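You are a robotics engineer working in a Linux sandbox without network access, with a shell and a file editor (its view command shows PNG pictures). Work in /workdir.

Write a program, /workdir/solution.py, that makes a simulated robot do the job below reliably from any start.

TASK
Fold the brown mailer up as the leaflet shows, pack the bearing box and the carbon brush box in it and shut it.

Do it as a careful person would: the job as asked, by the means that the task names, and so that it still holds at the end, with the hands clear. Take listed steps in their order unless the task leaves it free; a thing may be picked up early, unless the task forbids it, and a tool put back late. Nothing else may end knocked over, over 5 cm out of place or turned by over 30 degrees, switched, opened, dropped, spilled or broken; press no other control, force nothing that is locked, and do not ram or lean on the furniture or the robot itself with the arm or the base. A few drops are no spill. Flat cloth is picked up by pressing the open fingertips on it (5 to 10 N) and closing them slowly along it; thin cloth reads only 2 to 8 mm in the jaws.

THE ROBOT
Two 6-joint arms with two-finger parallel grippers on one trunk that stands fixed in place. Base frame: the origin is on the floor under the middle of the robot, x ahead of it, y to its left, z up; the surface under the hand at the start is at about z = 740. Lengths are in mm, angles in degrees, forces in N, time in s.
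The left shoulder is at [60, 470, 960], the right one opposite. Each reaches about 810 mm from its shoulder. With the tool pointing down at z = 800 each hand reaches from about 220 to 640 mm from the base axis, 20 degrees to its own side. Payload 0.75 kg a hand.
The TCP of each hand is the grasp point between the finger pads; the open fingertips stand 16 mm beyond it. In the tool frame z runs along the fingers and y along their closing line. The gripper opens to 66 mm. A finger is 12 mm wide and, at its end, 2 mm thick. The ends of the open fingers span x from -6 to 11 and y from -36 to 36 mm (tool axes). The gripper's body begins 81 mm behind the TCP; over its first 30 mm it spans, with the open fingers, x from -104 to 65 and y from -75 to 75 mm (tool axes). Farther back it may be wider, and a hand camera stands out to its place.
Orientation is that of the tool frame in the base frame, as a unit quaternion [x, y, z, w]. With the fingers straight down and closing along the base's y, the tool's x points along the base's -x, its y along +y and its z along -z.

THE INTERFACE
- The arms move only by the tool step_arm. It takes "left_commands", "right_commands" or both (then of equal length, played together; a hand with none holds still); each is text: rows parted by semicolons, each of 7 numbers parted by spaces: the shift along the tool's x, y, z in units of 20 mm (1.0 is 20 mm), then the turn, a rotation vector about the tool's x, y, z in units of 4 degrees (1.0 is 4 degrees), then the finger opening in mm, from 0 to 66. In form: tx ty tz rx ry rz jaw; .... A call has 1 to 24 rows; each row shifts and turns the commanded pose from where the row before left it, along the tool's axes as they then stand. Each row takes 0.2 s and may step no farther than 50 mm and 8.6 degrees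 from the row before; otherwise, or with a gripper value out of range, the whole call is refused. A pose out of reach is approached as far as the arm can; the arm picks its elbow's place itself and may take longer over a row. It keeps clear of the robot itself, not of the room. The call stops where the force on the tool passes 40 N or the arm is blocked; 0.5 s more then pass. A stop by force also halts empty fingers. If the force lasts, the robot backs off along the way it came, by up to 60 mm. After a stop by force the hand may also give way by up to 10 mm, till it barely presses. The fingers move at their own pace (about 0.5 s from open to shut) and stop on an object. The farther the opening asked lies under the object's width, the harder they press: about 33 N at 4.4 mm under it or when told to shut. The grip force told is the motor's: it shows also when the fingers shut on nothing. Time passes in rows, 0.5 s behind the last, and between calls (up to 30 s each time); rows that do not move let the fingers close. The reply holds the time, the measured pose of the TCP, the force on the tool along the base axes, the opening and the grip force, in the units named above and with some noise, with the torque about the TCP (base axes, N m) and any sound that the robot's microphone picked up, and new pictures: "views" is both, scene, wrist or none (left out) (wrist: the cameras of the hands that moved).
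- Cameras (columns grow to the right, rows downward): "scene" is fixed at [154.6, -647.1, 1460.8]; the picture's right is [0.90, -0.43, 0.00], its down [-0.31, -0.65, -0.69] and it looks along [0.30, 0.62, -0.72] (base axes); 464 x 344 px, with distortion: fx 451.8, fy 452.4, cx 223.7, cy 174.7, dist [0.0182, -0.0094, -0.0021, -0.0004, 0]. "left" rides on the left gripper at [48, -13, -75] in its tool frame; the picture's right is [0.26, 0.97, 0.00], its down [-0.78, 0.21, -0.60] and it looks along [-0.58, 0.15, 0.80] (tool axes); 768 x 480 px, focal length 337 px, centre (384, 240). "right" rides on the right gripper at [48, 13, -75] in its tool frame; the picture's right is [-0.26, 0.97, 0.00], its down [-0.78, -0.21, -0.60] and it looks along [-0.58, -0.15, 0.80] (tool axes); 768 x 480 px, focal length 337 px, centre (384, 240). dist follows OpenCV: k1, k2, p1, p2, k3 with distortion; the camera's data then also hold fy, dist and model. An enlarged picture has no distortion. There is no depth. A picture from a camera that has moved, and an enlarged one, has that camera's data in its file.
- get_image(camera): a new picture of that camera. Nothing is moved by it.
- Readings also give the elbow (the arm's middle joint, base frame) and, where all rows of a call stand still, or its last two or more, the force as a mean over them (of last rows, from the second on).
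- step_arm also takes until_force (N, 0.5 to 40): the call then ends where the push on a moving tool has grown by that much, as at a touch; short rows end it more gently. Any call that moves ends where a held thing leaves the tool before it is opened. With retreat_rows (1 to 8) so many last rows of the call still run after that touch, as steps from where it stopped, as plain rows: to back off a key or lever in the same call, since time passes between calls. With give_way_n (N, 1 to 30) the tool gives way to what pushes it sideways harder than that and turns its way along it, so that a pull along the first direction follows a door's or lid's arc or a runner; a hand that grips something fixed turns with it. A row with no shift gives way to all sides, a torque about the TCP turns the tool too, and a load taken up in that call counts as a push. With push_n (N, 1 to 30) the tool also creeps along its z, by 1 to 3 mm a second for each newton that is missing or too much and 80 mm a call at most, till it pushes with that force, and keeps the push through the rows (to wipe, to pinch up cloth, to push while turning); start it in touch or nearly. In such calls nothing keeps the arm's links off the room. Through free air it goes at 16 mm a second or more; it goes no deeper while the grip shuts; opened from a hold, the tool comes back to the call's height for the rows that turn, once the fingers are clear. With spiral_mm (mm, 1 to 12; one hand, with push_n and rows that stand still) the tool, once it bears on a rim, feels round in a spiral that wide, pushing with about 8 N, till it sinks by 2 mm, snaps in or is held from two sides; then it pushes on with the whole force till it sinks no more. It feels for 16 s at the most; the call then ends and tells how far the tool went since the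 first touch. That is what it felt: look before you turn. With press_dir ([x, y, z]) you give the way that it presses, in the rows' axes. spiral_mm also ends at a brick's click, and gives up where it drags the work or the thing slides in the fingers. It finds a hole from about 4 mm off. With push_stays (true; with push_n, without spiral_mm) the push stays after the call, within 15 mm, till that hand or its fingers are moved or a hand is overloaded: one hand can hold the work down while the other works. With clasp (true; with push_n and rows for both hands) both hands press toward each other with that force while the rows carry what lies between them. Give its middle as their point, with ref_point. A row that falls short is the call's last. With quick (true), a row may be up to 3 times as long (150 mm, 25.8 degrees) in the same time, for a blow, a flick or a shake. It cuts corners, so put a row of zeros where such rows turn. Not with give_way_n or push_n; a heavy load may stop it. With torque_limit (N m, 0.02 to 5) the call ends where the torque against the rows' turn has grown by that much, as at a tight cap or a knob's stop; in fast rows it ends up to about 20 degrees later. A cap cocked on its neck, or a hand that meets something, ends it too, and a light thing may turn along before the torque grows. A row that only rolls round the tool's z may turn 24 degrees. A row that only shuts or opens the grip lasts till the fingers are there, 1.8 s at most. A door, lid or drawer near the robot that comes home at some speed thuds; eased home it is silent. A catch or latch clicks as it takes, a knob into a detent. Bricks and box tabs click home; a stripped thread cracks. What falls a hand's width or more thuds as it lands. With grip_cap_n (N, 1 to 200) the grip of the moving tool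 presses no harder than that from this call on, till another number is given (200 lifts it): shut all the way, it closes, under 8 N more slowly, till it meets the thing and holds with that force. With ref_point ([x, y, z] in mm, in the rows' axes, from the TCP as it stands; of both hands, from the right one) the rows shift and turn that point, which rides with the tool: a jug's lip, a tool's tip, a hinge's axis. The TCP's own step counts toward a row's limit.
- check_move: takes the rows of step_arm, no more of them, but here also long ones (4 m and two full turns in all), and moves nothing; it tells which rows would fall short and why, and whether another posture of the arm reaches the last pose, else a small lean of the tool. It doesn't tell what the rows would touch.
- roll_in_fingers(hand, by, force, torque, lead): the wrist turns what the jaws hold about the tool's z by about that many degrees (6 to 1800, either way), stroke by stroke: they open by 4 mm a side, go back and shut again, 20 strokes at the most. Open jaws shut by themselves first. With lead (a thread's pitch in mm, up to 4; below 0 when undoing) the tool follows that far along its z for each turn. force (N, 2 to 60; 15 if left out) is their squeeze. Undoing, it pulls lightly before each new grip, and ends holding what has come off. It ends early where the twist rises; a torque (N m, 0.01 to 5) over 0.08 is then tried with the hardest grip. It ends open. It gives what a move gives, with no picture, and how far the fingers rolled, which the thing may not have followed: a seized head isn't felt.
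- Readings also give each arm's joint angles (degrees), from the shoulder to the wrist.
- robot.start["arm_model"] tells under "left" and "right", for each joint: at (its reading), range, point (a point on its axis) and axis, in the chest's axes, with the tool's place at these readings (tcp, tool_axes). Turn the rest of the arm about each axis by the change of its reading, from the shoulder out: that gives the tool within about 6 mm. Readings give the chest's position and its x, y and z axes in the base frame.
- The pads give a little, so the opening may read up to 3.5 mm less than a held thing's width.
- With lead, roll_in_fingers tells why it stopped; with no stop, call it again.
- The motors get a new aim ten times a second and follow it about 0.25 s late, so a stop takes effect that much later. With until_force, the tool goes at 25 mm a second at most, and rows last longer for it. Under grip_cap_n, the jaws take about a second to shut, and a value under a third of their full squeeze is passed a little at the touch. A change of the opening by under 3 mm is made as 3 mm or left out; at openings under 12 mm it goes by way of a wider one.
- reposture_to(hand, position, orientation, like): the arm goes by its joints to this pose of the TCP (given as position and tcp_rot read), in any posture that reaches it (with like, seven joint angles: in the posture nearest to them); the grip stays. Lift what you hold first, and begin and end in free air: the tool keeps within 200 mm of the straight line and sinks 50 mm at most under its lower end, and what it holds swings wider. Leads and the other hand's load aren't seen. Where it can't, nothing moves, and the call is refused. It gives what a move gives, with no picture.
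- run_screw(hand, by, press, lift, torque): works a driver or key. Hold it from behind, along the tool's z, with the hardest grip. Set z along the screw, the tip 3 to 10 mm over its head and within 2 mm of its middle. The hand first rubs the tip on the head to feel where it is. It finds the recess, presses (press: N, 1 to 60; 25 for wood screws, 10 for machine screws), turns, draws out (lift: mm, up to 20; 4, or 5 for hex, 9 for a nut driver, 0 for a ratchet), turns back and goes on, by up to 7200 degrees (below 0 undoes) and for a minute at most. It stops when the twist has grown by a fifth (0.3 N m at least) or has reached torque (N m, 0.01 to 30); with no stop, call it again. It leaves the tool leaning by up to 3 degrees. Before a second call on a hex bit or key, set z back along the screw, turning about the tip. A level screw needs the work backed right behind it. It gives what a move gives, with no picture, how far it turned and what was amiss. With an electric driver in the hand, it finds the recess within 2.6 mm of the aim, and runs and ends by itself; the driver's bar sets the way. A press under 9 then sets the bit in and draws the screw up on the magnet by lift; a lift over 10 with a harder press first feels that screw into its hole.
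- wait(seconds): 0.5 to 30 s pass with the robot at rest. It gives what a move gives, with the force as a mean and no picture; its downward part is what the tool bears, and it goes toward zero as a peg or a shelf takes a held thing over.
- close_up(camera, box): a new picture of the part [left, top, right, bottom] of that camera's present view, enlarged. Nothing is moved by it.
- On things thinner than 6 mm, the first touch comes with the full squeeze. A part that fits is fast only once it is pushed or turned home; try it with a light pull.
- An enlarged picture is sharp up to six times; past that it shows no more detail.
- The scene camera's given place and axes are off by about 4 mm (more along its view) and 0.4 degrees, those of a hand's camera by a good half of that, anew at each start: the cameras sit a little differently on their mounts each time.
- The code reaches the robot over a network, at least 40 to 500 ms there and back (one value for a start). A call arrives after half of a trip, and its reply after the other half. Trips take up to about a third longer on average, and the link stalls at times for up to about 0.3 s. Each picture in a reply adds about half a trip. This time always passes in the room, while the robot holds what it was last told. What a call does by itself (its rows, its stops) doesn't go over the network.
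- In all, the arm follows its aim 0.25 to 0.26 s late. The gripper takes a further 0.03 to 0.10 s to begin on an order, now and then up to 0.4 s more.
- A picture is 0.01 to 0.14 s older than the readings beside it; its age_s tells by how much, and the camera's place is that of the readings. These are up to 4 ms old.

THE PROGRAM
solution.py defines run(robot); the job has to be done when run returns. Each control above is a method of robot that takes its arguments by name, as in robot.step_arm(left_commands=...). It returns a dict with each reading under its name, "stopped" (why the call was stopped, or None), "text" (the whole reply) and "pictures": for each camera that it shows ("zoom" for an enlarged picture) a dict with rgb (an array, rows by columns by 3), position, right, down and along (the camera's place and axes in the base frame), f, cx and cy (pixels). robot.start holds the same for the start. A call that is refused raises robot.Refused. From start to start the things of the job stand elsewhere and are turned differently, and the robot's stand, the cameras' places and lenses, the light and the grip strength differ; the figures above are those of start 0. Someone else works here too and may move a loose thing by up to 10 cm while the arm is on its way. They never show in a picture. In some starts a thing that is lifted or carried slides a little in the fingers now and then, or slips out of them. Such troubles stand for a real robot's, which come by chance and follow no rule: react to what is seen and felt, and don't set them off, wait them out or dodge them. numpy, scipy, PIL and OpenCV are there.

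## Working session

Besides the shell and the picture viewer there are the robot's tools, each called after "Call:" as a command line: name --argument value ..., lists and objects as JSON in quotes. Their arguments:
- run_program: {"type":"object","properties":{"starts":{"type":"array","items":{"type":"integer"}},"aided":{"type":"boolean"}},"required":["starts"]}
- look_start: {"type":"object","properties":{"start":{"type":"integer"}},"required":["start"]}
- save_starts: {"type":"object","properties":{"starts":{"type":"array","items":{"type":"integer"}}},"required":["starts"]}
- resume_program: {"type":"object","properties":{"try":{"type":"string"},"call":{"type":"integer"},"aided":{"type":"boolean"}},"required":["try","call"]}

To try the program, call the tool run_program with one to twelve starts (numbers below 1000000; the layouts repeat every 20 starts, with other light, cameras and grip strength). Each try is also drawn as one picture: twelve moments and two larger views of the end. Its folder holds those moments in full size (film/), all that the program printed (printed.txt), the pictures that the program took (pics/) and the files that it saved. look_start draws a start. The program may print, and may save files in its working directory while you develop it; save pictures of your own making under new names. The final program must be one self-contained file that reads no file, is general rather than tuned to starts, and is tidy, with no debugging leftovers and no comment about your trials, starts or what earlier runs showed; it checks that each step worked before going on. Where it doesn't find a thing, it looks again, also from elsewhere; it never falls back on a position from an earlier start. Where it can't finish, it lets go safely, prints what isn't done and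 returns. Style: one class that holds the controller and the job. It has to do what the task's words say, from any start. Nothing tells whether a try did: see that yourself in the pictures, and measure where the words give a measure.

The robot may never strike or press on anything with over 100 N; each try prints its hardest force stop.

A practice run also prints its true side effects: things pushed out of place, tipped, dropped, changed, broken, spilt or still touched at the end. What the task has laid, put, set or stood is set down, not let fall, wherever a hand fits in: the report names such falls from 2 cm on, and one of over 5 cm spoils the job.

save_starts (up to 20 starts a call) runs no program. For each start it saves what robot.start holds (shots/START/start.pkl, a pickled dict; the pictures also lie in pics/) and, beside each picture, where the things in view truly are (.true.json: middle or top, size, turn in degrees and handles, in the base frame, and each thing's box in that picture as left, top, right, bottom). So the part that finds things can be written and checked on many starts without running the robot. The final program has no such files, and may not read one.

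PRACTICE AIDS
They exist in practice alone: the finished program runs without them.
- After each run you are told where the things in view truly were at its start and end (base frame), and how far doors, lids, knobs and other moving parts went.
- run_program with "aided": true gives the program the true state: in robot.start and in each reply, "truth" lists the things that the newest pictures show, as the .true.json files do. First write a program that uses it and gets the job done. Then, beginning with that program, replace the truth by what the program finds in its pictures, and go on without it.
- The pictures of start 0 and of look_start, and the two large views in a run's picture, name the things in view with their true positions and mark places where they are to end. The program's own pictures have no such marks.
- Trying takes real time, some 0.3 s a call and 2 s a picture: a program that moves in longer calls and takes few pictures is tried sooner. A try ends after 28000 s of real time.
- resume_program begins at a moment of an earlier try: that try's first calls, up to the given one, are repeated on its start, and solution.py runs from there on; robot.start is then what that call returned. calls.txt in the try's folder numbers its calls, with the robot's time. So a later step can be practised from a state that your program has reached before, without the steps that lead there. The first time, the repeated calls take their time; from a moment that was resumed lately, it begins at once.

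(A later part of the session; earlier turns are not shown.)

```bash
cd /workdir; cat dev/core.py
```

```text
import cv2
import numpy as np
from scipy import ndimage

HANDS = ("left", "right")
SIDE = {"left": -1, "right": 1}
JOINTS = [0, 1, 3, 4, 5, 6]
TABLE = 740.0
EX, EY, EZ = np.eye(3)
DOWN = np.diag([-1.0, 1.0, -1.0])


def vec(*values):
    return np.array(values, float)


def unit(v):
    v = np.asarray(v, float)
    return v / np.linalg.norm(v)


def turn(degrees):
    """Rotation matrix of a rotation vector given in degrees."""
    return cv2.Rodrigues(np.radians(np.asarray(degrees, float)))[0]


def turn_of(R):
    """Rotation vector, in degrees, of a rotation matrix."""
    w = vec(R[2, 1] - R[1, 2], R[0, 2] - R[2, 0], R[1, 0] - R[0, 1]) / 2
    if np.trace(R) > 2.9:
        s = np.linalg.norm(w)
        return np.degrees(w * (np.arcsin(s) / s if s > 1e-9 else 1))
    return np.degrees(cv2.Rodrigues(np.ascontiguousarray(R))[0].ravel())


def frame(R=np.eye(3), p=(0, 0, 0)):
    T = np.eye(4)
    T[:3, :3], T[:3, 3] = R, p
    return T


def nudge(x):
    """Frame of a shift x[:3] in mm and a turn x[3:6] in degrees."""
    return frame(turn(x[3:6]), x[:3])


def offset_of(T):
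    return np.r_[T[:3, 3], turn_of(T[:3, :3])]


def inverse(T):
    return frame(T[:3, :3].T, -T[:3, :3].T @ T[:3, 3])


def apply(T, points):
    return np.asarray(points, float) @ T[:3, :3].T + T[:3, 3]


def about(axis, point, degrees):
    R = turn(np.asarray(axis, float) * degrees)
    return frame(R, point - R @ point)


def square(M):
    u, _, v = np.linalg.svd(np.asarray(M, float))
    return u @ v


def from_quaternion(q):
    q = unit(q) * (1 if q[3] >= 0 else -1)
    s = np.linalg.norm(q[:3])
    return turn(q[:3] / max(s, 1e-12) * np.degrees(2 * np.arctan2(s, q[3])))


def to_quaternion(R):
    w = np.radians(turn_of(R))
    a = np.linalg.norm(w)
    return [*(w / max(a, 1e-12) * np.sin(a / 2)), np.cos(a / 2)]


def heading(azimuth, tilt):
    """Direction that leans by tilt from straight down toward azimuth."""
    a, t = np.radians([azimuth, tilt])
    return vec(np.sin(t) * np.cos(a), np.sin(t) * np.sin(a), -np.cos(t))


def aim(z, x=None, y=None):
    """Tool axes with the fingers along z, and x or y as near as can be to the one given."""
    z = unit(z)
    y = unit(np.cross(z, x)) if x is not None else np.cross(z, unit(np.cross(y, z)))
    return np.stack([np.cross(y, z), y, z], 1)


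def blend(A, B, f):
    return frame(A[:3, :3] @ turn(f * turn_of(A[:3, :3].T @ B[:3, :3])), A[:3, 3] + f * (B[:3, 3] - A[:3, 3]))


def jacobian(f, x, h=0.01):
    r = f(x)
    return r, np.stack([(f(x + h * e) - r) / h for e in np.eye(len(x))], 1)


def camera_frame(picture):
    return frame(square(np.array([picture["right"], picture["down"], picture["along"]]).T), picture["position"])


def project(picture, C, points):
    d = (np.asarray(points, float) - C[:3, 3]) @ C[:3, :3]
    z = np.maximum(d[..., 2], 1.0)
    x, y = d[..., 0] / z, d[..., 1] / z
    if picture.get("dist") is not None and len(picture["dist"]) == 5:
        k1, k2, p1, p2, k3 = picture["dist"]
        r = np.minimum(x * x + y * y, 2.0)
        s = 1 + r * (k1 + r * (k2 + r * k3))
        x, y = x * s + 2 * p1 * x * y + p2 * (r + 2 * x * x), y * s + p1 * (r + 2 * y * y) + 2 * p2 * x * y
    return np.stack([picture["cx"] + picture["f"] * x, picture["cy"] + picture.get("fy", picture["f"]) * y], -1)


def sample(image, uv):
    return ndimage.map_coordinates(image, [uv[..., 1], uv[..., 0]], order=1, mode="nearest")


# Spread of an arm's errors: joint zeros, foot, camera mount, upper arm and forearm length.
ARM_SPREAD = np.r_[1.5, 1.0, 1.0, 3, 3, 3, 4, 4, 4, 0.5, 0.5, 0.5, 3, 3, 3, 0.25, 0.25, 0.25, 1.5, 1.5]
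# How far each joint sags (degrees) and how far its friction holds it back: unloaded, and for each N m of weight.
SAG = np.array([[0, 0.135, 0, 0, 0, -0.1], [0, 0.136, 0.074, 0.54, 0.26, 3.7]])
FRICTION = np.array([[0.19, 0.546, 0.46, 0.2, 0.23, 0.23], [0, 0.066, 0, 0, 0.08, 0]])
# Stiffness of the joints, N m a degree.
STIFFNESS = np.radians([130.0, 265.0, 250.0, 60.0, 115.0, 30.0])
TIP = vec(5, 0, 16)
NO_FORCE = np.zeros(3)


class Failed(Exception):
    pass


class Slipped(Failed):
    pass


class Core:
    def __init__(self, robot):
        self.robot = robot
        self.reply = dict(robot.start)
        self.model = {}
        for hand in HANDS:
            m = robot.start["arm_model"][hand]
            chest = vec(0, 0, round(robot.start["chest position"][2]))
            self.model[hand] = dict(
                zero=np.array(m["at"])[JOINTS], range=np.array(m["range"])[JOINTS],
                points=np.array(m["point"])[JOINTS] + chest, axes=np.array([unit(m["axis"][j]) for j in JOINTS]),
                tool=frame(square(np.array(m["tool_axes"]).T), m["tcp"] + chest))
        self.mount = {h: inverse(self.reading(h)) @ camera_frame(robot.start["pictures"][h]) for h in HANDS}
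        for h in HANDS:
            s = SIDE[h]
            self.mount[h] = frame(aim([-0.5777, -0.1548 * s, 0.8014], x=[-0.2588 * s, 0.9659, 0]), [47.6, 12.8 * s, -74.5])
        self.errors = {h: np.zeros(20) for h in HANDS}
        self.bias = {h: np.zeros(6) for h in HANDS}
        self.command = {h: self.reading(h) for h in HANDS}
        self.goal = {h: self.joints(h) for h in HANDS}
        self.way = {h: np.zeros(6) for h in HANDS}
        self.sprung = dict(self.goal)
        self.force = {h: NO_FORCE for h in HANDS}
        self.jaw = {h: 66.0 for h in HANDS}

    # ---------------------------------------------------------------- arms

    def reading(self, hand):
        return frame(from_quaternion(self.reply[hand + "_tcp_rot"]), self.reply[hand + "_position"])

    def chain(self, hand, q, errors=None):
        """Tool frame and Jacobian (mm and degrees a degree): as the motors reckon, or with the arm's errors."""
        m = self.model[hand]
        T = np.eye(4)
        if errors is not None:
            q = q + errors[:6]
            middle = frame(p=(350, 0, 800))
            T = middle @ nudge(errors[6:12]) @ inverse(middle)
        axes, points = np.zeros((6, 3)), np.zeros((6, 3))
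        for j in range(6):
            if errors is not None and j in (2, 4):
                link = unit(m["points"][j] - m["points"][j // 2])
                T = T @ frame(p=link * errors[17 + j // 2])
            axes[j], points[j] = T[:3, :3] @ m["axes"][j], apply(T, m["points"][j])
            T = T @ about(m["axes"][j], m["points"][j], q[j] - m["zero"][j])
        T = T @ m["tool"]
        return T, np.vstack([np.radians(np.cross(axes, T[:3, 3] - points)).T, axes.T])

    def loads(self, hand, q, force):
        """Torques on the joints (N m): of the arm's weight, and those that push the fingertips with that force."""
        m = self.model[hand]
        T, axes, points = np.eye(4), np.zeros((6, 3)), np.zeros((6, 3))
        for j in range(6):
            axes[j], points[j] = T[:3, :3] @ m["axes"][j], apply(T, m["points"][j])
            T = T @ about(m["axes"][j], m["points"][j], q[j] - m["zero"][j])
        T = T @ m["tool"]

        def torque(at, load):
            return (axes * np.cross(at - points, load)).sum(1) / 1000

        masses = (1.0, 1, points[1:3].mean(0)), (0.94, 2, points[2:5:2].mean(0)), (1.125, 5, apply(T, [-10, 0, -110]))
        weight = sum((np.arange(6) <= last) * torque(at, -9.81 * kg * EZ) for kg, last, at in masses)
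        return weight, torque(apply(T, TIP), force)

    def order(self, hand, q, force):
        """The command that brings the joints to q against their weight, their friction and a push."""
        weight, push = self.loads(hand, q, force)
        sprung = q + push / STIFFNESS
        self.way[hand] = np.clip(self.way[hand] + (sprung - self.sprung[hand]) / 0.06, -1, 1)
        self.goal[hand], self.sprung[hand], self.force[hand] = q, sprung, force
        friction = self.way[hand] * (FRICTION[0] + FRICTION[1] * np.abs(weight - push))
        return self.chain(hand, sprung + friction - SAG[0] - SAG[1] * weight - self.bias[hand])[0]

    def solve(self, hand, T, q, errors=None):
        """Joint readings near q that bring the tool to T, or None."""
        q, weight = q.copy(), vec(1, 1, 1, 3, 3, 3)
        for _ in range(50):
            now, J = self.chain(hand, q, errors)
            miss = weight * np.r_[T[:3, 3] - now[:3, 3], turn_of(T[:3, :3] @ now[:3, :3].T)]
            if np.abs(miss).max() < 0.02:
                low, high = self.model[hand]["range"].T
                return q if np.all((q > low + 3) & (q < high - 3)) else None
            J = J * weight[:, None]
            step = np.linalg.solve(J.T @ J + 1e-3 * np.eye(6), J.T @ miss)
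            q += step * min(1, 15 / np.abs(step).max())
        return None

    def joints(self, hand):
        """The joint readings, sharpened by the finer reading of the tool's place."""
        q = np.array(self.reply[hand + "_joint angles"])[JOINTS]
        T, J = self.chain(hand, q)
        J = J[:3]
        return q + J.T @ np.linalg.solve(J @ J.T + 6 * np.eye(3), np.array(self.reply[hand + "_position"]) - T[:3, 3])

    def tool(self, hand):
        """Where the tool truly is."""
        return self.chain(hand, self.joints(hand), self.errors[hand])[0]

    def aimed(self, hand):
        """Where the tool was last meant to go."""
        return self.chain(hand, self.goal[hand], self.errors[hand])[0]

    def eye(self, hand, q=None, errors=None):
        errors = self.errors[hand] if errors is None else errors
        q = self.joints(hand) if q is None else q
        return self.chain(hand, q, errors)[0] @ nudge(errors[12:18]) @ self.mount[hand]

    def call(self, name, **arguments):
        reply = getattr(self.robot, name)(**arguments)
        self.reply.update(reply)
        return reply

    def swing(self, hand, q):
        """Goes by the joints to q; this also tells exactly what the arm is commanded to."""
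        T = self.order(hand, q.copy(), NO_FORCE)
        self.call("reposture_to", hand=hand, position=[float(v) for v in T[:3, 3]],
                  orientation=[float(v) for v in to_quaternion(T[:3, :3])], like=[float(v) for v in np.insert(q, 2, 0)])
        self.command[hand] = T

    def track(self, hand, waypoints, step):
        """Rows of joint readings, jaw and force along straight lines through the (frame, jaw, force) waypoints."""
        q, here, before, rows = self.goal[hand], self.aimed(hand), self.force[hand], []
        for T, jaw, force in waypoints:
            gap = offset_of(inverse(here) @ T)
            n = int(np.ceil(max(np.linalg.norm(gap[:3]) / step, np.linalg.norm(gap[3:]) / min(5.0, step * 0.6),
                                np.linalg.norm(force - before) / 6, 1e-3)))
            for k in range(1, n + 1):
                after = self.solve(hand, blend(here, T, k / n), q, self.errors[hand])
                if after is None or np.abs(after - q).max() > 60:
                    raise Failed(f"the {hand} hand can't reach {np.round(T[:3, 3])}")
                parts = int(np.ceil(np.abs(after - q).max() / 12 + 1e-6))
                push = before + (force - before) * k / n
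                rows += [(q + (after - q) * (i + 1) / parts, jaw, push) for i in range(parts)]
                q = after
            here, before = T, force
        return rows

    def play(self, tracks, views="none", **options):
        """Runs joint tracks, each joint commanded ahead by what its friction holds back."""
        length = max(len(rows) for rows in tracks.values())
        texts = {hand: [] for hand in tracks}
        for k in range(length):
            steps = {}
            for hand, rows in tracks.items():
                q, self.jaw[hand], force = rows[min(k, len(rows) - 1)]
                steps[hand] = self.order(hand, q, force)
            gaps = [offset_of(inverse(self.command[h]) @ T) for h, T in steps.items()]
            parts = int(np.ceil(max(max(np.linalg.norm(g[:3]) / 48, np.linalg.norm(g[3:]) / 8.2, 0.1) for g in gaps)))
            for hand, T in steps.items():
                for i in range(parts):
                    after = blend(self.command[hand], T, 1 / (parts - i))
                    gap = offset_of(inverse(self.command[hand]) @ after)
                    texts[hand].append(" ".join(f"{v:.5f}" for v in [*gap[:3] / 20, *gap[3:] / 4, self.jaw[hand]]))
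                    self.command[hand] = after
        length = len(texts[hand])
        for k in range(0, length, 24):
            rows = {h + "_commands": ";".join(t[k:k + 24]) for h, t in texts.items()}
            reply = self.call("step_arm", views=views if k + 24 >= length else "none", **rows, **options)
            if reply["stopped"] or "out of reach" in reply["text"]:
                for hand in tracks:
                    self.command[hand], self.force[hand] = self.reading(hand), NO_FORCE
                    self.goal[hand] = self.sprung[hand] = self.joints(hand)
                kind = Slipped if "left the tool" in str(reply["stopped"]) else Failed
                raise kind("the move was stopped: " + str(reply["stopped"] or "out of reach"))
        return reply

    def move(self, step=25, views="none", hold=0, cap=None, **paths):
        """Moves the named hands through their waypoints."""
        tracks = {hand: self.track(hand, path, step) for hand, path in paths.items()}
        options = {} if cap is None else dict(grip_cap_n=cap)
        return self.play({hand: rows + rows[-1:] * hold for hand, rows in tracks.items()}, views, **options)

    def settle(self, hand, within=0.8, tries=3):
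        """In free air: learns the joints' bias and corrects until the tool is where it was meant to be."""
        want = self.goal[hand].copy()
        for _ in range(tries):
            q = self.joints(hand)
            tips = [apply(self.chain(hand, v)[0], TIP) for v in (q, want)]
            if np.linalg.norm(tips[0] - tips[1]) < within:
                return
            self.bias[hand] = np.clip(self.bias[hand] + 0.3 * np.clip(q - want, -0.3, 0.3), -0.25, 0.25)
            self.sprung[hand] = q
            self.play({hand: [(want, self.jaw[hand], NO_FORCE)]})
```

```bash
cd /workdir; cat dev/job.py
```

```text
from calib import *
from model import *

OTHER = dict(left="right", right="left")
# The edge of the robot's stand (x and z), and the outermost corners of the gripper's body in the tool's frame.
STAND = 178.0, 833.0
GRIPPER = np.array([(x, s * y, z) for s in (-1, 1) for x, y, z in (
    (30, 75, -72), (-30, 75, -72), (30, 75, -103), (-30, 75, -103), (65, 28, -68), (65, 28, -98), (-118, 21, -93), (-118, 21, -140))])


def cos_sin(degrees):
    return np.cos(np.radians(degrees)), np.sin(np.radians(degrees))


def lean(azimuth, tilt):
    """Way of the fingers when the wrist lies toward azimuth from their tips, tilt from straight above."""
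    return heading(azimuth + 180, tilt)


class Job(Calib):
    def at(self, hand, tip, z, x, jaw=0.0, finger=None, force=NO_FORCE, order=None):
        """Waypoint with a fingertip at tip: all in the mailer's frame as for the right hand, mirrored for the left.

        finger is the side on which the meant finger lies, order what the jaws are told if that is not jaw."""
        mirror = vec(SIDE[hand], 1, 1)
        R = aim(mirror * z, x=mirror * x)
        point = TIP + (0 if finger is None else EY * np.sign(R[:, 1] @ (mirror * finger)) * jaw / 2)
        self.__dict__.setdefault('_tip', {})[hand] = point
        return self.box @ frame(R, mirror * tip - R @ point), jaw if order is None else order, self.box[:3, :3] @ (mirror * force)

    def posture(self, hand, waypoints):
        """Joint readings at the first waypoint from which the arm can pass through them all."""
        found = []
        for roll, spin in ((0, 0), (0, 130), (0, -130), (80, 0), (-80, 0), (80, 130), (-80, 130), (80, -130), (-80, -130)):
            q = first = self.solve(hand, waypoints[0][0], vec(45, 15, 90, roll, 65, spin), self.errors[hand])
            if q is None or any(np.abs(q - known).max() < 1 for _, known in found):
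                continue
            cost = abs(q[3]) + 3 * (q[4] < 0) * 60 + 0.1 * abs(q[5])
            for T, _, _ in waypoints[1:]:
                q = self.solve(hand, T, q, self.errors[hand])
                if q is None:
                    break
            found.append((cost if q is not None else np.inf, first))
            if found[-1][0] < 100:
                break
        if not found or min(cost for cost, _ in found) == np.inf:
            raise Failed(f"the {hand} hand can't reach its work")
        return min(found, key=lambda f: f[0])[1]

    def travel(self, hand, waypoints):
        self.swing(hand, self.posture(hand, waypoints))

    def bear(self, hand, waypoint, weight, along=NO_FORCE, step=2.5, **options):
        """Goes to the waypoint pressing down, and corrects the push by what the last move felt."""
        T, jaw, _ = waypoint
        push = -self.force[hand][2]
        push = np.clip(push + 0.6 * (weight - self.reply[hand + "_force"][2]), weight - 7, weight + 11) if push else 0.8 * weight
        self.move(step=step, **{hand: [(T, jaw, along - push * EZ)]}, **options)

    def strain(self, hand, waypoints):
        """By how many mm the waypoints overstretch the arm or bring the gripper too near the robot's stand."""
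        worst = -np.inf
        for T, _, _ in waypoints:
            wrist, body = apply(T, [0, 0, -184]), apply(T, GRIPPER)
            reach = np.linalg.norm((wrist - self.model[hand]["points"][0])[:2])
            worst = max(worst, reach - 540, 16 - np.maximum(body[:, 0] - STAND[0], body[:, 2] - STAND[1]).min())
        return worst

    def best_way(self, ways, course):
        """Of the ways (hand first) to run a course, the one that the arm can run with the least strain."""
        for way in sorted(ways, key=lambda way: self.strain(way[0], course(*way))):
            try:
                self.posture(way[0], course(*way))
                return way
            except Failed:
                pass
        raise Failed("no hand can reach the work")

    def crease(self, sites, out, length, span, peak=54, cap=8, N=25, H=2):
        """Starts a flat panel: one fingertip presses inside its crease, the other pinches its edge, and the hand rolls."""
        def pose(hand, edge, facing, angle, shift=0.0, up=0.0, push=0.0):
            c, s = cos_sin(angle)
            along, rise = span - length + length * c, length * s - BOARD
            R = turn(np.cross(out, EZ) * np.degrees(np.arctan2(rise, along)))
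            return self.at(hand, edge + (shift - span) * out + (BOARD + up - min(0, length * s)) * EZ, R @ -EZ,
                           facing * np.cross(out, EZ), np.hypot(along, rise), -out, -push * EZ)

        def grip():
            return self.reply[hand + "_grip_width"] if self.reply[hand + "_finger_force"] > 1.5 else 0

        way = self.best_way([(*site, facing) for site in sites for facing in (1, -1)],
                            lambda *way: [pose(*way, 0, 5, 110), pose(*way, 0), pose(*way, peak)])
        hand = way[0]
        inward = -self.box[:3, :3] @ (out * (SIDE[hand], 1, 1))
        self.travel(hand, [pose(*way, 0, 5, 110), pose(*way, 0), pose(*way, peak)])
        self.move(cap=cap, **{hand: [pose(*way, -2, 5, 40), pose(*way, -2, 5, 6)]})
        self.settle(hand)
        self.move(step=2, **{hand: [pose(*way, -2, 5, 0, 4), pose(*way, -2, -5, 0, 4), pose(*way, -2, -3, 0, 4)]})
        self.bear(hand, pose(*way, 1, -3), N)
        angle, log, width = 0, [way[0], way[2]], pose(*way, 0)[1]
        try:
            while angle < peak and width > pose(*way, angle)[1] - 7:
                before, angle = pose(*way, angle)[1], angle + (2 if angle < 2 else 4)
                T, after, _ = pose(*way, angle, -3)
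                self.bear(hand, (T, width + after - before - 4.5, None), N, inward * H, hold=2 * (angle < 4))
                width = grip()
                log.append(f"{angle}:{self.reply[hand + '_grip_width']:.0f}/{self.reply[hand + '_finger_force']:.0f}/{self.reply[hand + '_force'][2]:.0f}")
        except Slipped:
            log.append('slip')
        print(*log)
        T, jaw = self.aimed(hand), min(66, self.reply[hand + "_grip_width"] + 4)
        self.move(cap=200, hold=1, **{hand: [(T, jaw, -14 * EZ)]})
        self.move(step=5, **{hand: [(frame(p=8 * EZ) @ T, jaw, NO_FORCE)]})
        self.move(step=15, **{hand: [pose(*way, angle, 0, 40), pose(*way, angle / 2, 0, 110)]})
        return hand

    def point(self, hand, tip, azimuth, tilt, force=NO_FORCE, facing=1):
        """Waypoint with the shut fingertips at tip and the wrist toward azimuth; facing 1 has the camera underneath."""
        return self.at(hand, tip, lean(azimuth, tilt), facing * heading(azimuth, 90), force=force)

    def hold(self, hand, x, y, azimuth, tilt, weight=25, facing=1):
        """Holds the mailer down with the shut fingertips."""
        tip = vec(x, y, BOARD + 5 * cos_sin(tilt)[1])
        above = [self.point(hand, tip - lean(azimuth, tilt) * d + EZ * up, azimuth, tilt, facing=facing)
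                 for d, up in ((70, 50), (0, 12), (0, 0))]
        self.travel(hand, above)
        self.move(cap=200, **{hand: above[:2]})
        self.move(step=4, **{hand: above[2:]})
        for _ in range(3):
            self.bear(hand, above[2], weight)
            if abs(self.reply[hand + "_force"][2] - weight) < 3:
                break
        self.__dict__.setdefault('holding', {})[hand] = above[::-1]

    def let_go(self, hand):
        back = self.holding.pop(hand)
        self.move(step=5, **{hand: back[:2]})
        self.move(**{hand: back[2:]})

    def sweep(self, hand, pose, keys, step=10, parts=4):
        """Moves the hand through the poses of rows of numbers that pass evenly through the keys."""
        for a, b in zip(keys, keys[1:]):
            self.move(step=step, **{hand: [pose(*key) for key in between([a, b], parts)]})
            if self.watch: self.watch(hand, b)
    watch = None

    def drag(self, target):
        """Pinches the strip of floor between two slots and slides the blank toward the target, as far as one hand can."""
        def pose(hand, side, wrist, x=0, z=1.5, jaw=25, push=2, part=0):
            T, jaw, force = self.at(hand, vec(86.5 * side - 4.7 * wrist + x, 0, z + 2.4), lean(90 - 90 * wrist, 27), wrist * EX,
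                                    jaw, force=-push * EZ)
            return blend(self.box, target, part) @ inverse(self.box) @ T, jaw, force

        def course(way):
            path = []
            for part in np.linspace(0, 1, 11):
                if self.strain(way[0], [pose(*way, part=part)]) > 0:
                    break
                path.append(pose(*way, part=part))
            while path:
                try:
                    self.posture(way[0], path)
                    break
                except Failed:
                    path.pop()
            return path

        ways = [(hand, side, wrist) for wrist in (1, -1) for side in (1, -1) for hand in HANDS]
        way, path = max(((way, course(way)) for way in ways), key=lambda found: len(found[1]))
        hand = way[0]
        print('drag', way, len(path))
        self.travel(hand, [pose(*way, 0, 90, 58)] + path)
        self.move(**{hand: [pose(*way, 0, z, 58, 0) for z in (30, 8)]})
        self.settle(hand)
        self.move(step=3, **{hand: [pose(*way, 0, 3, 58, 0)] + [pose(*way, x, 1.5, 58, 6) for x in (0, -5, 5, 0)]})
        self.move(cap=16, hold=4, **{hand: [pose(*way, push=6)]})
        try:
            if self.reply[hand + "_grip_width"] > 30:
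                self.move(step=8, **{hand: path})
            else: print('no bridge')
        except Slipped:
            print('lost')
        T = self.aimed(hand)
        self.move(cap=200, hold=2, **{hand: [(T, 50, -3 * EZ)]})
        self.move(step=3, **{hand: [(frame(p=10 * EZ) @ T, 50, NO_FORCE)]})
        self.move(**{hand: [(frame(p=80 * EZ) @ T, 50, NO_FORCE)]})
        return hand

    def front_wall(self, peak=147):
        def pose(angle, r, x, tilt, jaw, push=0):
            c, s = cos_sin(angle)
            R = turn(EX * tilt)
            return self.at("right", vec(x, -56.5 - r * c - 1.5 * s, 1.5 + r * s - 1.5 * c), R @ -EZ, EX, jaw, -EY,
                           force=push * vec(0, s, c))

        keys = [(2, 62, 60, 23, 66, 0), (2, 47, 60, 25, 66, 0), (22, 45, 60, 28, 66, 3), (45, 44, 60, 28, 60, 4), (90, 42, 60, 20, 40, 5),
                (120, 44, 60, 15, 30, 6), (peak, 46, 60, 10, 20, 8)]
        self.hold("left", 45, 12, 20, 42)
        above = [pose(60, 110, 60, 15, 66), pose(20, 68, 60, 20, 66), pose(*keys[0])]
        self.travel("right", above + [pose(*key) for key in keys])
        self.move(step=12, right=above)
        self.sweep("right", pose, keys, step=6)
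        self.sweep("right", pose, [keys[-1], (110, 44, 60, 18, 30, 2), (70, 46, 60, 22, 30, 0), (75, 110, 60, 15, 30, 0)])
        self.let_go("left")

    def back_wall(self, peak=160):
        def pose(angle, r, x, azimuth, tilt, forward=0, down=0):
            c, s = cos_sin(angle)
            return self.point("left", vec(x, 56.5 + r * c + 3.5 * s, 1.5 + r * s - 3.5 * c), azimuth, tilt, vec(0, -forward, -down))

        keys = [(6, 115, 165, 10, 50), (6, 115, 119, 10, 50), (20, 115, 116, 18, 62), (35, 112, 100, 28, 76), (55, 105, 70, 30, 80),
                (75, 80, 45, 30, 76), (88, 60, 40, 30, 70)]
        self.hold("right", 30, -5, -12, 30, facing=-1)
        above = [pose(40, 150, 190, 10, 50), pose(*keys[0])]
        self.travel("left", above + [pose(*key) for key in keys])
        self.move(step=15, left=above)
        self.sweep("left", pose, keys)
        self.sweep("left", pose, [keys[-1], (60, 70, 50, 30, 74), (33, 75, 60, 28, 74)])
        self.let_go("right")
        keys = [(33, 75, 60, 28, 74, 0, 0), (75, 75, 50, 30, 70, 2, 0), (100, 72, 40, 30, 60, 4, 1), (122, 66, 30, 22, 48, 4, 3),
                (140, 52, 30, 10, 38, 4, 6), (152, 48, 35, 0, 30, 2, 7), (peak, 47, 35, 0, 30, 1, 7)]
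        self.hold("right", 115, -12, -8, 49, 28)
        self.sweep("left", pose, keys)
        self.sweep("left", pose, [keys[-1], (140, 50, 45, 10, 35, 0, 4), (110, 55, 55, 25, 52, 0, 0), (70, 60, 60, 30, 66, 0, 0)])
        self.move(left=[pose(65, 65, 200, 25, 55)])
        self.let_go("right")


def between(keys, parts):
    """Rows of numbers that pass evenly through the keys."""
    keys = np.array(keys, float)
    return [a + (b - a) * (i + 1) / parts for a, b in zip(keys, keys[1:]) for i in range(parts)]
```

```bash
cd /workdir; cat dev/model.py dev/calib.py dev/flat.py dev/dbg.py dev/exp.py solution.py
```

```text
from core import *

BOARD = 3.0
# The right half of the blank, in mm from the middle of its floor: for each panel the one it hangs on, a point of its
# crease, the way it lies from there, and its outline.
HALF_BLANK = {
    "floor": (None, (0, 0), (0, 0), [(93.2, -56.5), (93.2, 56.5)]),
    "front": ("floor", (0, -56.5), (0, -1), [(0, -100.5), (5.4, -102), (9.3, -106), (10.8, -111.4), (90, -111.4), (90, -56.5)]),
    "back": ("floor", (0, 56.5), (0, 1), [(90, 56.5), (90, 111.7)]),
    "lid": ("back", (0, 111.7), (0, 1), [(82, 111.7), (82, 221.1)]),
    "tuck": ("lid", (0, 221.1), (0, 1), [(77.3, 221.1), (77.3, 247.5), (75.6, 256), (70.8, 263), (63.7, 267.8), (55.3, 269.5)]),
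    "wing": ("lid", (82, 0), (1, 0), [(82, 114.3), (89, 115.3), (96, 118.5), (104, 125.5), (113, 137.5), (127.3, 160.5),
                                      (127.3, 198), (82, 214.5)]),
    "front ear": ("front", (90, 0), (1, 0), [(90, -109), (116.5, -107.5), (142, -93.5), (142, -63.5), (138, -59.6), (90, -59.6)]),
    "back ear": ("back", (90, 0), (1, 0), [(90, 59.6), (138, 59.6), (142, 63.5), (142, 93.5), (116.5, 107.5), (90, 109)]),
    "outer": ("floor", (93.2, 0), (1, 0), [(93.2, -57.7), (148.3, -57.7), (148.3, 57.7), (93.2, 57.7)]),
    "top": ("outer", (148.3, 0), (1, 0), [(148.3, -54), (155.1, -53.6), (155.1, 53.6), (148.3, 54)]),
    "inner": ("top", (155.1, 0), (1, 0), [(155.1, -53.6), (207.4, -50.7), (207.4, 50.7), (155.1, 53.6)]),
}


def unfold_blank():
    """All panels by name, each after the one it hangs on: (parent, point of the crease, its axis, outline)."""
    panels = {}
    for name, (parent, point, way, outline) in HALF_BLANK.items():
        right = np.array([(x, y, BOARD / 2) for x, y in outline])
        left = (right * (-1, 1, 1))[::-1]
        if not way[0]:
            panels[name] = parent, vec(*point, BOARD / 2), np.cross((*way, 0), EZ), np.r_[right, left[:-1] if right[0, 0] == 0 else left]
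            continue
        for hand, corners in zip(HANDS, (left, right)):
            s = SIDE[hand]
            panels[f"{hand} {name}"] = (parent if parent in panels else f"{hand} {parent}",
                                        vec(s * point[0], 0, BOARD / 2), -s * EY, corners)
    return panels


PANELS = unfold_blank()


def fold_blank(angles):
    """For each panel, the frame that takes it from the flat blank to where these angles of the creases put it."""
    frames = {}
    for name, (parent, point, axis, _) in PANELS.items():
        frames[name] = frames[parent] @ about(axis, point, angles.get(name, 0.0)) if parent else np.eye(4)
    return frames
from core import *
import flat
PARK={'left':frame(DOWN,[300,400,980]),'right':frame(DOWN,[300,-400,980])}
# azimuth of lean (from the hand's own side, inward = 90), tilt, roll, where it looks (x,y toward own side), height
VIEWS=[(0,0,0,40,60,260),(200,25,-70,20,90,190),(100,45,-20,0,100,170),(60,30,-130,60,60,190),(270,15,-100,40,-20,200),(0,25,60,0,0,170),(130,35,70,60,0,170),(180,30,0,80,40,200)]
class Calib(Core):
    def park(self,hand):
        q=self.solve(hand,PARK[hand],vec(15,-15,120,0,75,15),self.errors[hand]); self.swing(hand,q)
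    def calibrate(self):
        for h in HANDS: self.park(h)
        self.sights=[]; P,N,_=flat.outline()
        for h in HANDS:
            s=SIDE[h]
            for az,tilt,roll,dx,dy,hgt in VIEWS:
                R=aim(heading(s*az,tilt),x=turn([0,0,-s*roll])@-EX); look=R@vec(-.45,0,.89)
                cam=self.box[:3,3]+vec(dx,-s*dy,0)-look*hgt/-look[2]
                T=frame(R,cam-R@self.mount[h][:3,3]); T[2,3]=max(T[2,3],815)
                q=self.solve(h,T,vec(50,25,100,0,60,50+roll),self.errors[h])
                if q is None or abs(q[4])<10: print('skip',h,az,tilt,roll,q); continue
                self.swing(h,q); self.call('wait',seconds=.5)
                pic=self.call('get_image',camera=h)['pictures'][h]; pic=dict(pic,rgb=np.asarray(pic['rgb'])); q=self.joints(h)
                C=inverse(self.box)@self.eye(h)
                R1,p1,info=flat.fit(pic,C[:3,:3],C[:3,3],P,N,wide=sum(v[0]==h for v in self.sights)<4)
                k=np.degrees(1/200); cov=info['cov']*np.outer(*[np.r_[k,k,k,1,1,1]]*2)*.5**2
                M=np.zeros((6,6)); M[:3,3:]=R1.T; M[3:,:3]=np.eye(3); cov=M@cov@M.T+np.diag([.25]*3+[.06]*3)**2
                self.sights.append((h,q,frame(R1,p1),np.linalg.cholesky(np.linalg.inv(cov)).T))
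                miss=offset_of(inverse(C)@frame(R1,p1))
                self.adjust(); print(h[0],q.round(0),info['n'],'%.2f'%info['rms'],miss)
            self.park(h)
    def adjust(self):
        box=self.box
        def res(x):
            e=dict(left=x[:20],right=x[20:40]); B=inverse(box@nudge(np.r_[x[40:42],0,0,0,x[42]]))
            return np.concatenate([W@offset_of(inverse(C)@B@self.eye(h,q,e[h])) for h,q,C,W in self.sights]+[x[:40]/np.tile(ARM_SPREAD,2),x[40:]/vec(30,30,5)])
        x=np.r_[self.errors['left'],self.errors['right'],0,0,0]
        for _ in range(2):
            r,J=jacobian(res,x); x-=np.linalg.lstsq(J,r,rcond=None)[0]
        self.errors=dict(left=x[:20],right=x[20:40]); self.box=box@nudge(np.r_[x[40:42],0,0,0,x[42]]); self.chi=res(x)
import numpy as np, cv2, json
from scipy.spatial.transform import Rotation as Rot
from scipy import ndimage as ndi
def load(f):
    c=json.load(open(f[:-4]+'.json')); c['rgb']=cv2.imread(f)[:,:,::-1].copy(); return c
def camRp(c):
    R=Rot.from_matrix(np.array([c['right'],c['down'],c['along']]).T).as_matrix(); return R,np.array(c['position'],float)
def proj(c,R,p,P):
    d=(P-p)@R; z=np.maximum(d[...,2],1e-3); x=d[...,0]/z;y=d[...,1]/z
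    if c.get('dist') is not None and len(c['dist']):
        k1,k2,p1,p2,k3=c['dist']; r2=np.minimum(x*x+y*y,2); s=1+k1*r2+k2*r2*r2+k3*r2**3
        x,y=x*s+2*p1*x*y+p2*(r2+2*x*x), y*s+p1*(r2+2*y*y)+2*p2*x*y
    return np.stack([c['cx']+c['f']*x,c['cy']+c.get('fy',c['f'])*y],-1)
HALF=[(0,-100.5),(5.4,-102),(9.3,-106),(10.8,-111.4),(90,-111.4),(90,-109),(116.5,-107.5),(142,-93.5),(142,-63.5),(138,-59.6),None,(148.3,-57.7),(148.3,-54),(155.1,-53.6),(207.4,-50.7),(207.4,-42),None,(207.4,-18),(207.4,18),None,(207.4,42),(207.4,50.7),(155.1,53.6),(148.3,54),(148.3,57.7),None,(138,59.6),(142,63.5),(142,93.5),(116.5,107.5),(90,109),None,(89,115.3),(96,118.5),(104,125.5),(113,137.5),(127.3,160.5),(127.3,198),(82,214.5),(82,221.1),(77.3,221.1),(77.3,247.5),(75.6,256),(70.8,263),(63.7,267.8),(55.3,269.5),(0,269.5),None,
 (84.1,17.9),(84.1,41.8),(89,41.8),(89,17.9),(84.1,17.9),None,(84.1,-41.8),(84.1,-17.9),(89,-17.9),(89,-41.8),(84.1,-41.8)]
def outline(step=4):
    P=[];N=[];S=[]
    for k,(a,b) in enumerate(zip(HALF,HALF[1:])):
        if a is None or b is None: continue
        a=np.array(a);b=np.array(b);L=np.linalg.norm(b-a);n=max(1,int(L/step));t=(b-a)/L
        for i in range(n):
            p=a+(b-a)*(i+.5)/n
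            for s in(1,-1): P.append([s*p[0],p[1],3]);N.append([s*t[1],-t[0],0]);S.append(k)
    return np.array(P),np.array(N),np.array(S)
def samp(I,uv): return ndi.map_coordinates(I,[uv[...,1],uv[...,0]],order=1,mode='nearest')
def fit(c,R,p,P,N,wide=40,dbg=None):
    im=c['rgb'].astype(np.float32); F=im[...,0]-im[...,2]; V=cv2.GaussianBlur(im.max(2),(0,0),1)
    H,W=F.shape
    dark=(V<0.38*np.percentile(V,90)).astype(np.uint8); dark=cv2.morphologyEx(dark,cv2.MORPH_OPEN,np.ones((7,7))); dark=cv2.dilate(dark,np.ones((9,9)))
    def geo(R,p):
        uv=proj(c,R,p,P); t=proj(c,R,p,P+np.cross([0,0,1],N))-uv; n=np.stack([t[:,1],-t[:,0]],1); n/=np.linalg.norm(n,axis=1)[:,None]+1e-9
        n*=np.sign(((proj(c,R,p,P+N)-uv)*n).sum(1))[:,None]
        return uv,n
    def okf(uv): 
        o=(uv[...,0]>4)&(uv[...,0]<W-5)&(uv[...,1]>4)&(uv[...,1]<H-5)
        return o&(dark[np.clip(uv[...,1].astype(int),0,H-1),np.clip(uv[...,0].astype(int),0,W-1)]==0)
    if wide:
        Fb=cv2.GaussianBlur(F,(0,0),4); gx=cv2.Sobel(Fb,-1,1,0);gy=cv2.Sobel(Fb,-1,0,1); best=(-1e9,)
        for rz in(-4,-2,0,2,4):
            for rx in np.arange(-7,7.1,1):
                for ry in np.arange(-7,7.1,1):
                    R1=R@Rot.from_rotvec(np.radians([rx,ry,rz])).as_matrix()
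                    if rx==-7 and ry==-7: uv,n=geo(R1,p)
                    uv=proj(c,R1,p,P); o=okf(uv); u=uv[o].astype(int)
                    s=-(gx[u[:,1],u[:,0]]*n[o,0]+gy[u[:,1],u[:,0]]*n[o,1]).sum()
                    if s>best[0]: best=(s,R1)
        R=best[1]
    Fs=cv2.GaussianBlur(F,(0,0),.7)
    for rg in(14,10,7,5,3,3,2):
        uv,n=geo(R,p); s=np.arange(-rg-1,rg+1.01,.5)
        pr=samp(Fs,uv[:,None]+s[None,:,None]*n[:,None]); g=pr[:,:-2]-pr[:,2:]
        k=np.clip(g.argmax(1),1,g.shape[1]-2); i=np.arange(len(k)); a,b,cc=g[i,k-1],g[i,k],g[i,k+1]
        off=s[1:-1][k]+.5*np.clip(.5*(a-cc)/np.minimum(a-2*b+cc,-1e-6),-1,1)
        m=uv+off[:,None]*n; o=okf(uv)&okf(m)&(b>6)&(((P-p)@R[:,2])>20)
        for it in range(3):
            def res(x): return ((proj(c,R@Rot.from_rotvec(x[:3]/200).as_matrix(),p+x[3:],P[o])-m[o])*n[o]).sum(1)
            r=res(np.zeros(6)); Jm=np.stack([(res(e*.01)-r)/.01 for e in np.eye(6)],1)
            w=1/(1+(r/(rg/4))**2); A=Jm.T@(Jm*w[:,None])+1e-2*np.eye(6); x=-np.linalg.solve(A,Jm.T@(w*r))
            R=R@Rot.from_rotvec(x[:3]/200).as_matrix(); p=p+x[3:]
    if dbg is not None:
        I=c['rgb'].copy()
        for q,oo in zip(proj(c,R,p,P),o):
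            if abs(q).max()<2000: cv2.circle(I,(int(round(q[0])),int(round(q[1]))),1,(0,0,255) if oo else (255,0,0),-1)
        dbg.append(I)
    return R,p,dict(n=int(o.sum()),vis=int(okf(uv).sum()),rms=float(np.sqrt((w*r*r).sum()/w.sum())),cov=np.linalg.inv(A),o=o,r=r,m=m,nn=n)
import sys, pickle, os, glob, time
sys.path[:0]=['/workdir/dev','/workdir/tools']
import numpy as np
np.set_printoptions(suppress=True,precision=1,linewidth=200)
from core import *
SHORT={'front wall':'F','back wall':'B','lid':'L','tuck flap':'T'}
for s in('left','right'):
    for n,k in(('front ear','fe'),('back ear','be'),('outer wall','o'),('wall top','t'),('inner wall','i'),('lid wing','w')): SHORT[s+' '+n]=s[0]+k
def fmt(v,n=1): return '('+','.join(f'{x:.{n}f}' for x in v)+')'
class Debug:
    """logs every call with the controller's state, so that a resumed try can load it"""
    def call(self,name,**a):
        r=super().call(name,**a)
        self.ncall=getattr(self,'ncall',0)+1
        for t in r.get('truth') or []: self.truth[t['name']]=dict(t,call=self.ncall)
        self.fresh=[t['name'] for t in r.get('truth') or []] if r.get('pictures') else getattr(self,'fresh',[])
        with open('log.pkl','ab') as f: pickle.dump(dict(n=self.ncall,name=name,args=a,reply={k:v for k,v in r.items() if k!='pictures'},goal={h:self.goal[h].copy() for h in HANDS},command={h:self.command[h].copy() for h in HANDS},way={h:self.way[h].copy() for h in HANDS}),f)
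        for k,p in (r.get('pictures') or {}).items():
            os.makedirs('my',exist_ok=True)
            cv2.imwrite(f'my/{self.ncall:04d}_{k}.png',np.ascontiguousarray(np.asarray(p['rgb'])[:,:,::-1]))
            pickle.dump(({x:y for x,y in p.items() if x!='rgb'},self.state()),open(f'my/{self.ncall:04d}_{k}.pkl','wb'))
        return r
    def state(self): 
        d={k:v for k,v in self.__dict__.items() if k!='robot'}; d['reply']={k:v for k,v in self.reply.items() if k!='pictures'}; return d
    def mark(self,name):
        pickle.dump(self.state(),open(f'state_{name}.pkl','wb')); print(f'MARK {name} call {self.ncall}')
    @classmethod
    def begin(cls,robot,state=None):
        if state:
            s=cls.__new__(cls); s.__dict__.update(pickle.load(open(state,'rb'))); s.robot=robot; s.reply.update(robot.start); s.__dict__.pop('lag',0); s.__dict__.setdefault('sprung',dict(s.goal)); s.__dict__.setdefault('force',{h:NO_FORCE for h in HANDS}); s.__dict__.setdefault('bias',{h:np.zeros(6) for h in HANDS})
        else:
            s=cls(robot); s.truth={t['name']:dict(t,call=0) for t in robot.start.get('truth',[])}; s.ncall=0
        return s
    def true_box(self):
        t=self.truth['brown mailer']; return frame(turn([0,0,t['yaw']]),[t['centre'][0],t['centre'][1],740])
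    def angles_text(self):
        t=self.truth['brown mailer']
        return ' '.join(f"{SHORT[n[13:]]}{self.truth[n]['now']:.0f}" for n in sorted(self.fresh) if n[13:] in SHORT and abs(self.truth[n]['now'])>.6)+f" box{[int(v) for v in t['centre']]}{t['yaw']:.0f}"+(f" tilt{t['tilt']}" if t.get('tilt') else '')
    def peek(self,tag='',hands=(),zoom=True,wide=230,centre=(0,30,30)):
        c=self.robot.start['pictures']['scene'] if 'scene' in (self.robot.start.get('pictures') or {}) else None
        if c is not None: self.scam={k:v for k,v in c.items() if k!='rgb'}
        c=self.scam; C=camera_frame(c); P=apply(self.true_box(),centre); u=project(c,C,P); hw=wide*c['f']/np.linalg.norm(P-C[:3,3])
        b=[max(0,u[0]-hw),max(0,u[1]-hw*.75),min(464,u[0]+hw),min(344,u[1]+hw*.75)]
        self.call('close_up',camera='scene',box=[int(v) for v in b])
        self.say(tag,hands)
    def say(self,tag,hands):
        s=''
        for h in hands:
            B=inverse(self.box); s+=f" {h[0]}:{fmt(apply(B@self.tool(h),self.tip(h)))} F{fmt(B[:3,:3]@self.reply[h+'_force'],0)}"
        print(self.ncall,tag,self.angles_text(),s)
    def near(self,h,tag='',wide=70,hands=None):
        c=dict(f=337,cx=384,cy=240); u=project(c,self.mount[h],self.tip(h)*[1,wide<100,1])
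        self.call('close_up',camera=h,box=[int(v) for v in (max(0,u[0]-wide),max(0,u[1]-wide*.625),min(768,u[0]+wide),min(480,u[1]+wide*.625))]); self.say(tag,hands or [h])
    def tip(self,h): return self.__dict__.setdefault('_tip',{}).get(h,vec(5,0,16))
    def at(self,h,p,R,finger=0,jaw=0,F=None):
        t=vec(5,finger*(jaw/2+.7),16); self.__dict__.setdefault('_tip',{})[h]=t
        T=self.box@frame(R,np.array(p,float)-R@t)
        return (T,jaw,NO_FORCE if F is None else self.box[:3,:3]@np.array(F,float))
    def sync_box(self,first=False):
        if first: self.W=self.box@inverse(self.true_box())
        else: self.box=self.W@self.true_box()
from dbg import *; from job import *
L,R='left','right'
class D(Debug,Job):
    at=Job.at
    def ang(d,n):
        for k,v in SHORT.items():
            if v==n: return d.truth['brown mailer '+k]['now']
    def locate(d,h,tag=''):
        d.call('get_image',camera=h); d.sync_box(); d.say(tag,[])
import sys; sys.path.insert(0,'/workdir/dev')
from exp import *
def run(robot):
    d=D.begin(robot,'/workdir/runs/038_start17/state_cal.pkl')
    h=d.crease([(h,vec(x,108.3,0)) for h in HANDS for x in(102,-102)],EY,52,64); d.locate(h,'back pre'); d.park(h)
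    goal=d.W@frame(turn([0,0,-78]),[390,np.clip(d.box[1,3],-15,15),740])
    for _ in range(2):
        h=d.drag(goal); d.locate(h,'dragged'); d.park(h); g=offset_of(inverse(d.box)@goal)
        if np.abs(g[:2]).max()<7 and abs(g[5])<4: break
    for h in HANDS: d.crease([(h,vec(207.4,0,0))],EX,56,64); d.locate(h,'side pre'); d.park(h)
    h=d.crease([(h,vec(60,-111.4,0)) for h in HANDS],-EY,55,64); d.locate(h,'front pre'); d.park(h); d.mark('pre')
```

```bash
cd /workdir; cat tools/geo.py tools/v.py tools/log.py tools/mont.py; ls runs; ls shots; ls runs/042*; cat runs/042*/printed.txt
```

```text
import sys,pickle; sys.path[:0]=['/workdir/dev','/workdir/tools']
from model import *
np.set_printoptions(suppress=True,precision=1,linewidth=200)
def hexa(lo,hi,step):
    """surface points of a solid between two rectangles (x0,x1,y0,y1,z)"""
    lo,hi=np.array(lo,float),np.array(hi,float); P=[]
    n=max(1,int(abs(hi[4]-lo[4])/step))
    for k in range(n+1):
        x0,x1,y0,y1,z=lo+(hi-lo)*k/n
        xs=np.linspace(x0,x1,int((x1-x0)/step)+2); ys=np.linspace(y0,y1,int((y1-y0)/step)+2)
        P+=[(x,y,z) for i,x in enumerate(xs) for j,y in enumerate(ys) if k in(0,n) or i in(0,len(xs)-1) or j in(0,len(ys)-1)]
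    return np.array(P)
SEC=[(-.5,10,0,1.7,16),(-4,12,.9,5.8,6),(-10,17,2.2,12,-10),(-18,23,4,21,-30),(-27,29,5,26,-50),(-27,29,5,30,-72)]
FT=hexa(SEC[0],SEC[1],1.5); FF=np.concatenate([hexa(a,b,2.5) for a,b in zip(SEC[1:],SEC[2:])])
def box(x0,x1,y0,y1,z0,z1,step=5): return hexa((x0,x1,y0,y1,z0),(x0,x1,y0,y1,z1),step)
BODY=dict(rail=box(-30,30,-75,75,-72,-103),cam=box(38,65,-28,28,-68,-98),d405=np.r_[box(-118,-60,-21,21,-93,-140),box(-60,-30,-15,15,-90,-125)],wrist=box(-35,35,-38,38,-103,-215,8))
def parts(jaw):
    d=dict(BODY); o=vec(0,jaw/2,0)
    d['tip']=np.r_[FT+o,(FT+o)*[1,-1,1]]; d['fing']=np.r_[FF+o,(FF+o)*[1,-1,1]]
    return d
DF={}
for n,(_,_,_,c) in PANELS.items():
    I=np.ones((1400,1400),np.uint8); cv2.fillPoly(I,[np.round(c[:,:2]*2+700).astype(np.int32)],0); DF[n]=cv2.distanceTransform(I,cv2.DIST_L2,5)/2
def sh(n): return ''.join(w[0] for w in n.split()) if ' ' in n else n
def clear(T,jaw,angles,box=None):
    """T: tool in box frame"""
    F=fold_blank(angles); out={}
    for k,P in parts(jaw).items():
        W=apply(T,P); out[k,'table']=W[:,2].min()
        if box is not None: out[k,'stand']=np.hypot(np.maximum(apply(box,W)[:,0]-178,0),np.maximum(W[:,2]-93,0)).min()-15
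        for n,G in F.items():
            q=apply(inverse(G),W); u=np.clip(np.round(q[:,:2]*2+700).astype(int),0,1399)
            out[k,sh(n)]=np.hypot(DF[n][u[:,1],u[:,0]],np.abs(q[:,2]-1.5)).min()-1.5
    return out
def between_hands(A,ja,B,jb):
    from scipy.spatial import cKDTree
    a=apply(A,np.concatenate(list(parts(ja).values()))[::3]); b=apply(B,np.concatenate(list(parts(jb).values()))[::3]); return cKDTree(a).query(b)[0].min()
def text(c,lim=8): return ' '.join(f'{a}-{b}:{v:.0f}' for (a,b),v in sorted(c.items(),key=lambda e:e[1]) if v<lim and not(a in('tip','fing') and b in('table','floor') and v>1))
def offline(x0=415,y0=0,yaw=-90,state='/workdir/runs/031_start17/state_back.pkl'):
    import exp
    class Rb: start={}
    d=exp.D.begin(Rb,state); d.box=frame(turn([0,0,yaw]),[x0,y0,740]); d.errors={h:np.zeros(20) for h in HANDS}; return d
def report(d,hand,path,angles,other=None,lim=8,tags=None):
    try: q=d.posture(hand,path)
    except Failed as e: print(e); q=None
    B=inverse(d.box)
    for i,(T,jaw,_) in enumerate(path):
        a=angles[i] if isinstance(angles,list) else angles
        s=''
        if q is not None:
            q=d.solve(hand,T,q); w=apply(T,[0,0,-184]); s=f"q{q.round().astype(int)} R{np.hypot(w[0]-60,abs(w[1]+SIDE[hand]*470)):.0f}"
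        if other is not None: s+=f" hands{between_hands(T,jaw,*other[:2]):.0f}"
        print(tags[i] if tags else i,s,text(clear(B@T,jaw,a,d.box),lim))
def draw(items,views=((0,90),(90,90),(-50,55)),size=420,scale=1.0,centre=(40,0,80)):
    """items: list of (angles,[(T in box frame,jaw),...]) -> view/g.png ; one row per view"""
    rows=[]
    for az,t in views:
        R=aim(heading(az+180,t),y=-EZ); row=[]
        for angles,hands in items:
            I=np.full((size,size,3),255,np.uint8); pr=lambda P:((P-centre)@R)
            pts=[];cols=[]
            for n,G in fold_blank(angles).items():
                c=pr(apply(G,PANELS[n][3])); cv2.polylines(I,[np.round(c[:,:2]*scale+size/2).astype(np.int32)],True,(0,90,190),1,cv2.LINE_AA)
            for k,(T,jaw) in enumerate(hands):
                for n,P in parts(jaw).items():
                    u=np.round(pr(apply(T,P))[:,:2]*scale+size/2).astype(int); u=u[(u.min(1)>=0)&(u.max(1)<size)]; I[u[:,1],u[:,0]]=(0,0,0) if k==0 else (0,140,0)
            row.append(I)
        rows.append(np.hstack(row))
    cv2.imwrite('/workdir/view/g.png',np.vstack(rows))
import sys,glob; sys.path.insert(0,'tools')
from mont import mont
# v.py [run index from end or name] [kind] [cols] [scale] [from] [to] [stride]
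a=sys.argv[1:]+[None]*8
run=sorted(glob.glob('runs/*'),key=lambda r:int(r[5:8]))[-int(a[0] or 1)] if not (a[0] or '').startswith('runs') else a[0]
fs=sorted(f for k in (a[1] or 'zoom').split(',') for f in glob.glob(f'{run}/my/*{k}.png'))
fs=[f for f in fs if int(a[4] or 0)<=int(f.split('/')[-1][:4])<=int(a[5] or 9999)][::int(a[6] or 1)]
mont(fs,'view/m.png',int(a[2] or 4),float(a[3] or 1),[f.split('/')[-1][:-4] for f in fs]); print(run,len(fs))
import sys,glob,pickle; sys.path.insert(0,'dev')
import numpy as np
from core import *
np.set_printoptions(suppress=True,precision=1,linewidth=200)
a=sys.argv[1:]+[None]*5
run=sorted(glob.glob('runs/*'),key=lambda r:int(r[5:8]))[-int(a[0] or 1)] if not (a[0] or '').startswith('runs') else a[0]
f=open(run+'/log.pkl','rb')
while 1:
    try: e=pickle.load(f)
    except EOFError: break
    if not int(a[2] or 0)<=e['n']<=int(a[3] or 9999) or e['name'] in('get_image','close_up'): continue
    r=e['reply']; s=f"{e['n']} {e['name'][:4]} t{r.get('time_s')}"
    for h in HANDS:
        if h[0] in (a[1] or 'lr'):
            s+=f" | rows{len(e['args'].get(h+'_commands','').split(';'))} p{np.array(r[h+'_position'])} c-p{e['command'][h][:3,3]-r[h+'_position']} F{np.array(r[h+'_force']).round()} w{r[h+'_grip_width']} f{r[h+'_finger_force']}"
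    print(s,r.get('stopped') or '')
import sys
from PIL import Image, ImageDraw
def mont(files,out,cols,scale=1.0,labels=None):
    ims=[Image.open(f).convert('RGB') if isinstance(f,str) else Image.fromarray(f) for f in files]
    ims=[i.resize((int(i.width*scale),int(i.height*scale)),Image.LANCZOS) for i in ims]
    w=max(i.width for i in ims);h=max(i.height for i in ims)
    rows=(len(ims)+cols-1)//cols
    M=Image.new('RGB',(w*cols,h*rows))
    d=ImageDraw.Draw(M)
    for k,i in enumerate(ims):
        M.paste(i,(k%cols*w,k//cols*h))
        t=labels[k] if labels else (files[k][-28:] if isinstance(files[k],str) else str(k))
        d.rectangle([k%cols*w,k//cols*h,k%cols*w+6*len(t)+4,k//cols*h+12],fill=(0,0,0))
        d.text((k%cols*w+2,k//cols*h),t,fill=(255,255,0))
    M.save(out)
if __name__=='__main__':
    mont(sys.argv[4:],sys.argv[1],int(sys.argv[2]),float(sys.argv[3]))
002_start0
003_start13
004_start15
004_start2
004_start7
005_start13
006_start15
007_start15
008_start15
009_start15
010_start17
011_start15
011_start17
011_start3
012_start17
013_start17
014_start17
015_start17
016_start17
017_start17
018_start17
019_start17
020_start17
021_start17
022_start17
023_start17
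024_start17
025_start17
026_start17
027_start17
028_start17
029_start17
030_start17
031_start17
032_start17
033_start17
034_start17
035_start17
036_start17
037_start17
038_start17
039_start17
040_start17
041_start17
042_start17
0
1
10
11
12
13
14
15
16
17
18
19
2
3
4
5
6
7
8
9
calls.txt
film
film.png
log.pkl
my
pics
printed.txt
solution.py
state_pre.pkl
left 1 2:65/8/19 6:65/7/17 10:65/6/18 14:64/8/24 18:58/0/24
54 back pre  box[344, 23, 742]-86 
drag ('left', 1, 1) 11
67 dragged  box[370, 14, 742]-82 
drag ('left', 1, 1) 11
78 dragged  box[370, 14, 742]-82 
left -1 2:62/5/20 6:62/8/23 10:61/8/25 14:61/7/23 18:61/7/26 22:60/9/26 26:60/8/25 30:60/7/26 34:60/6/25 38:59/7/26 42:59/6/25 46:58/6/25 50:57/7/24 54:56/8/25
104 side pre li24 lo1 lt1 box[366, 13, 742]-84 
right -1 2:62/6/20 6:62/8/20 10:62/8/24 14:62/7/25 18:62/7/24 22:62/7/26 26:61/8/26 30:61/7/26 34:60/8/26 38:60/7/26 42:59/6/26 46:58/7/26 50:58/7/25 54:57/7/26
127 side pre ri24 rt1 box[364, 11, 741]-83 
left -1 2:62/4/18 6:61/8/23 10:61/8/22 14:61/7/25 18:56/0/23
141 front pre rt1 box[365, 11, 741]-83 
MARK pre call 142
```

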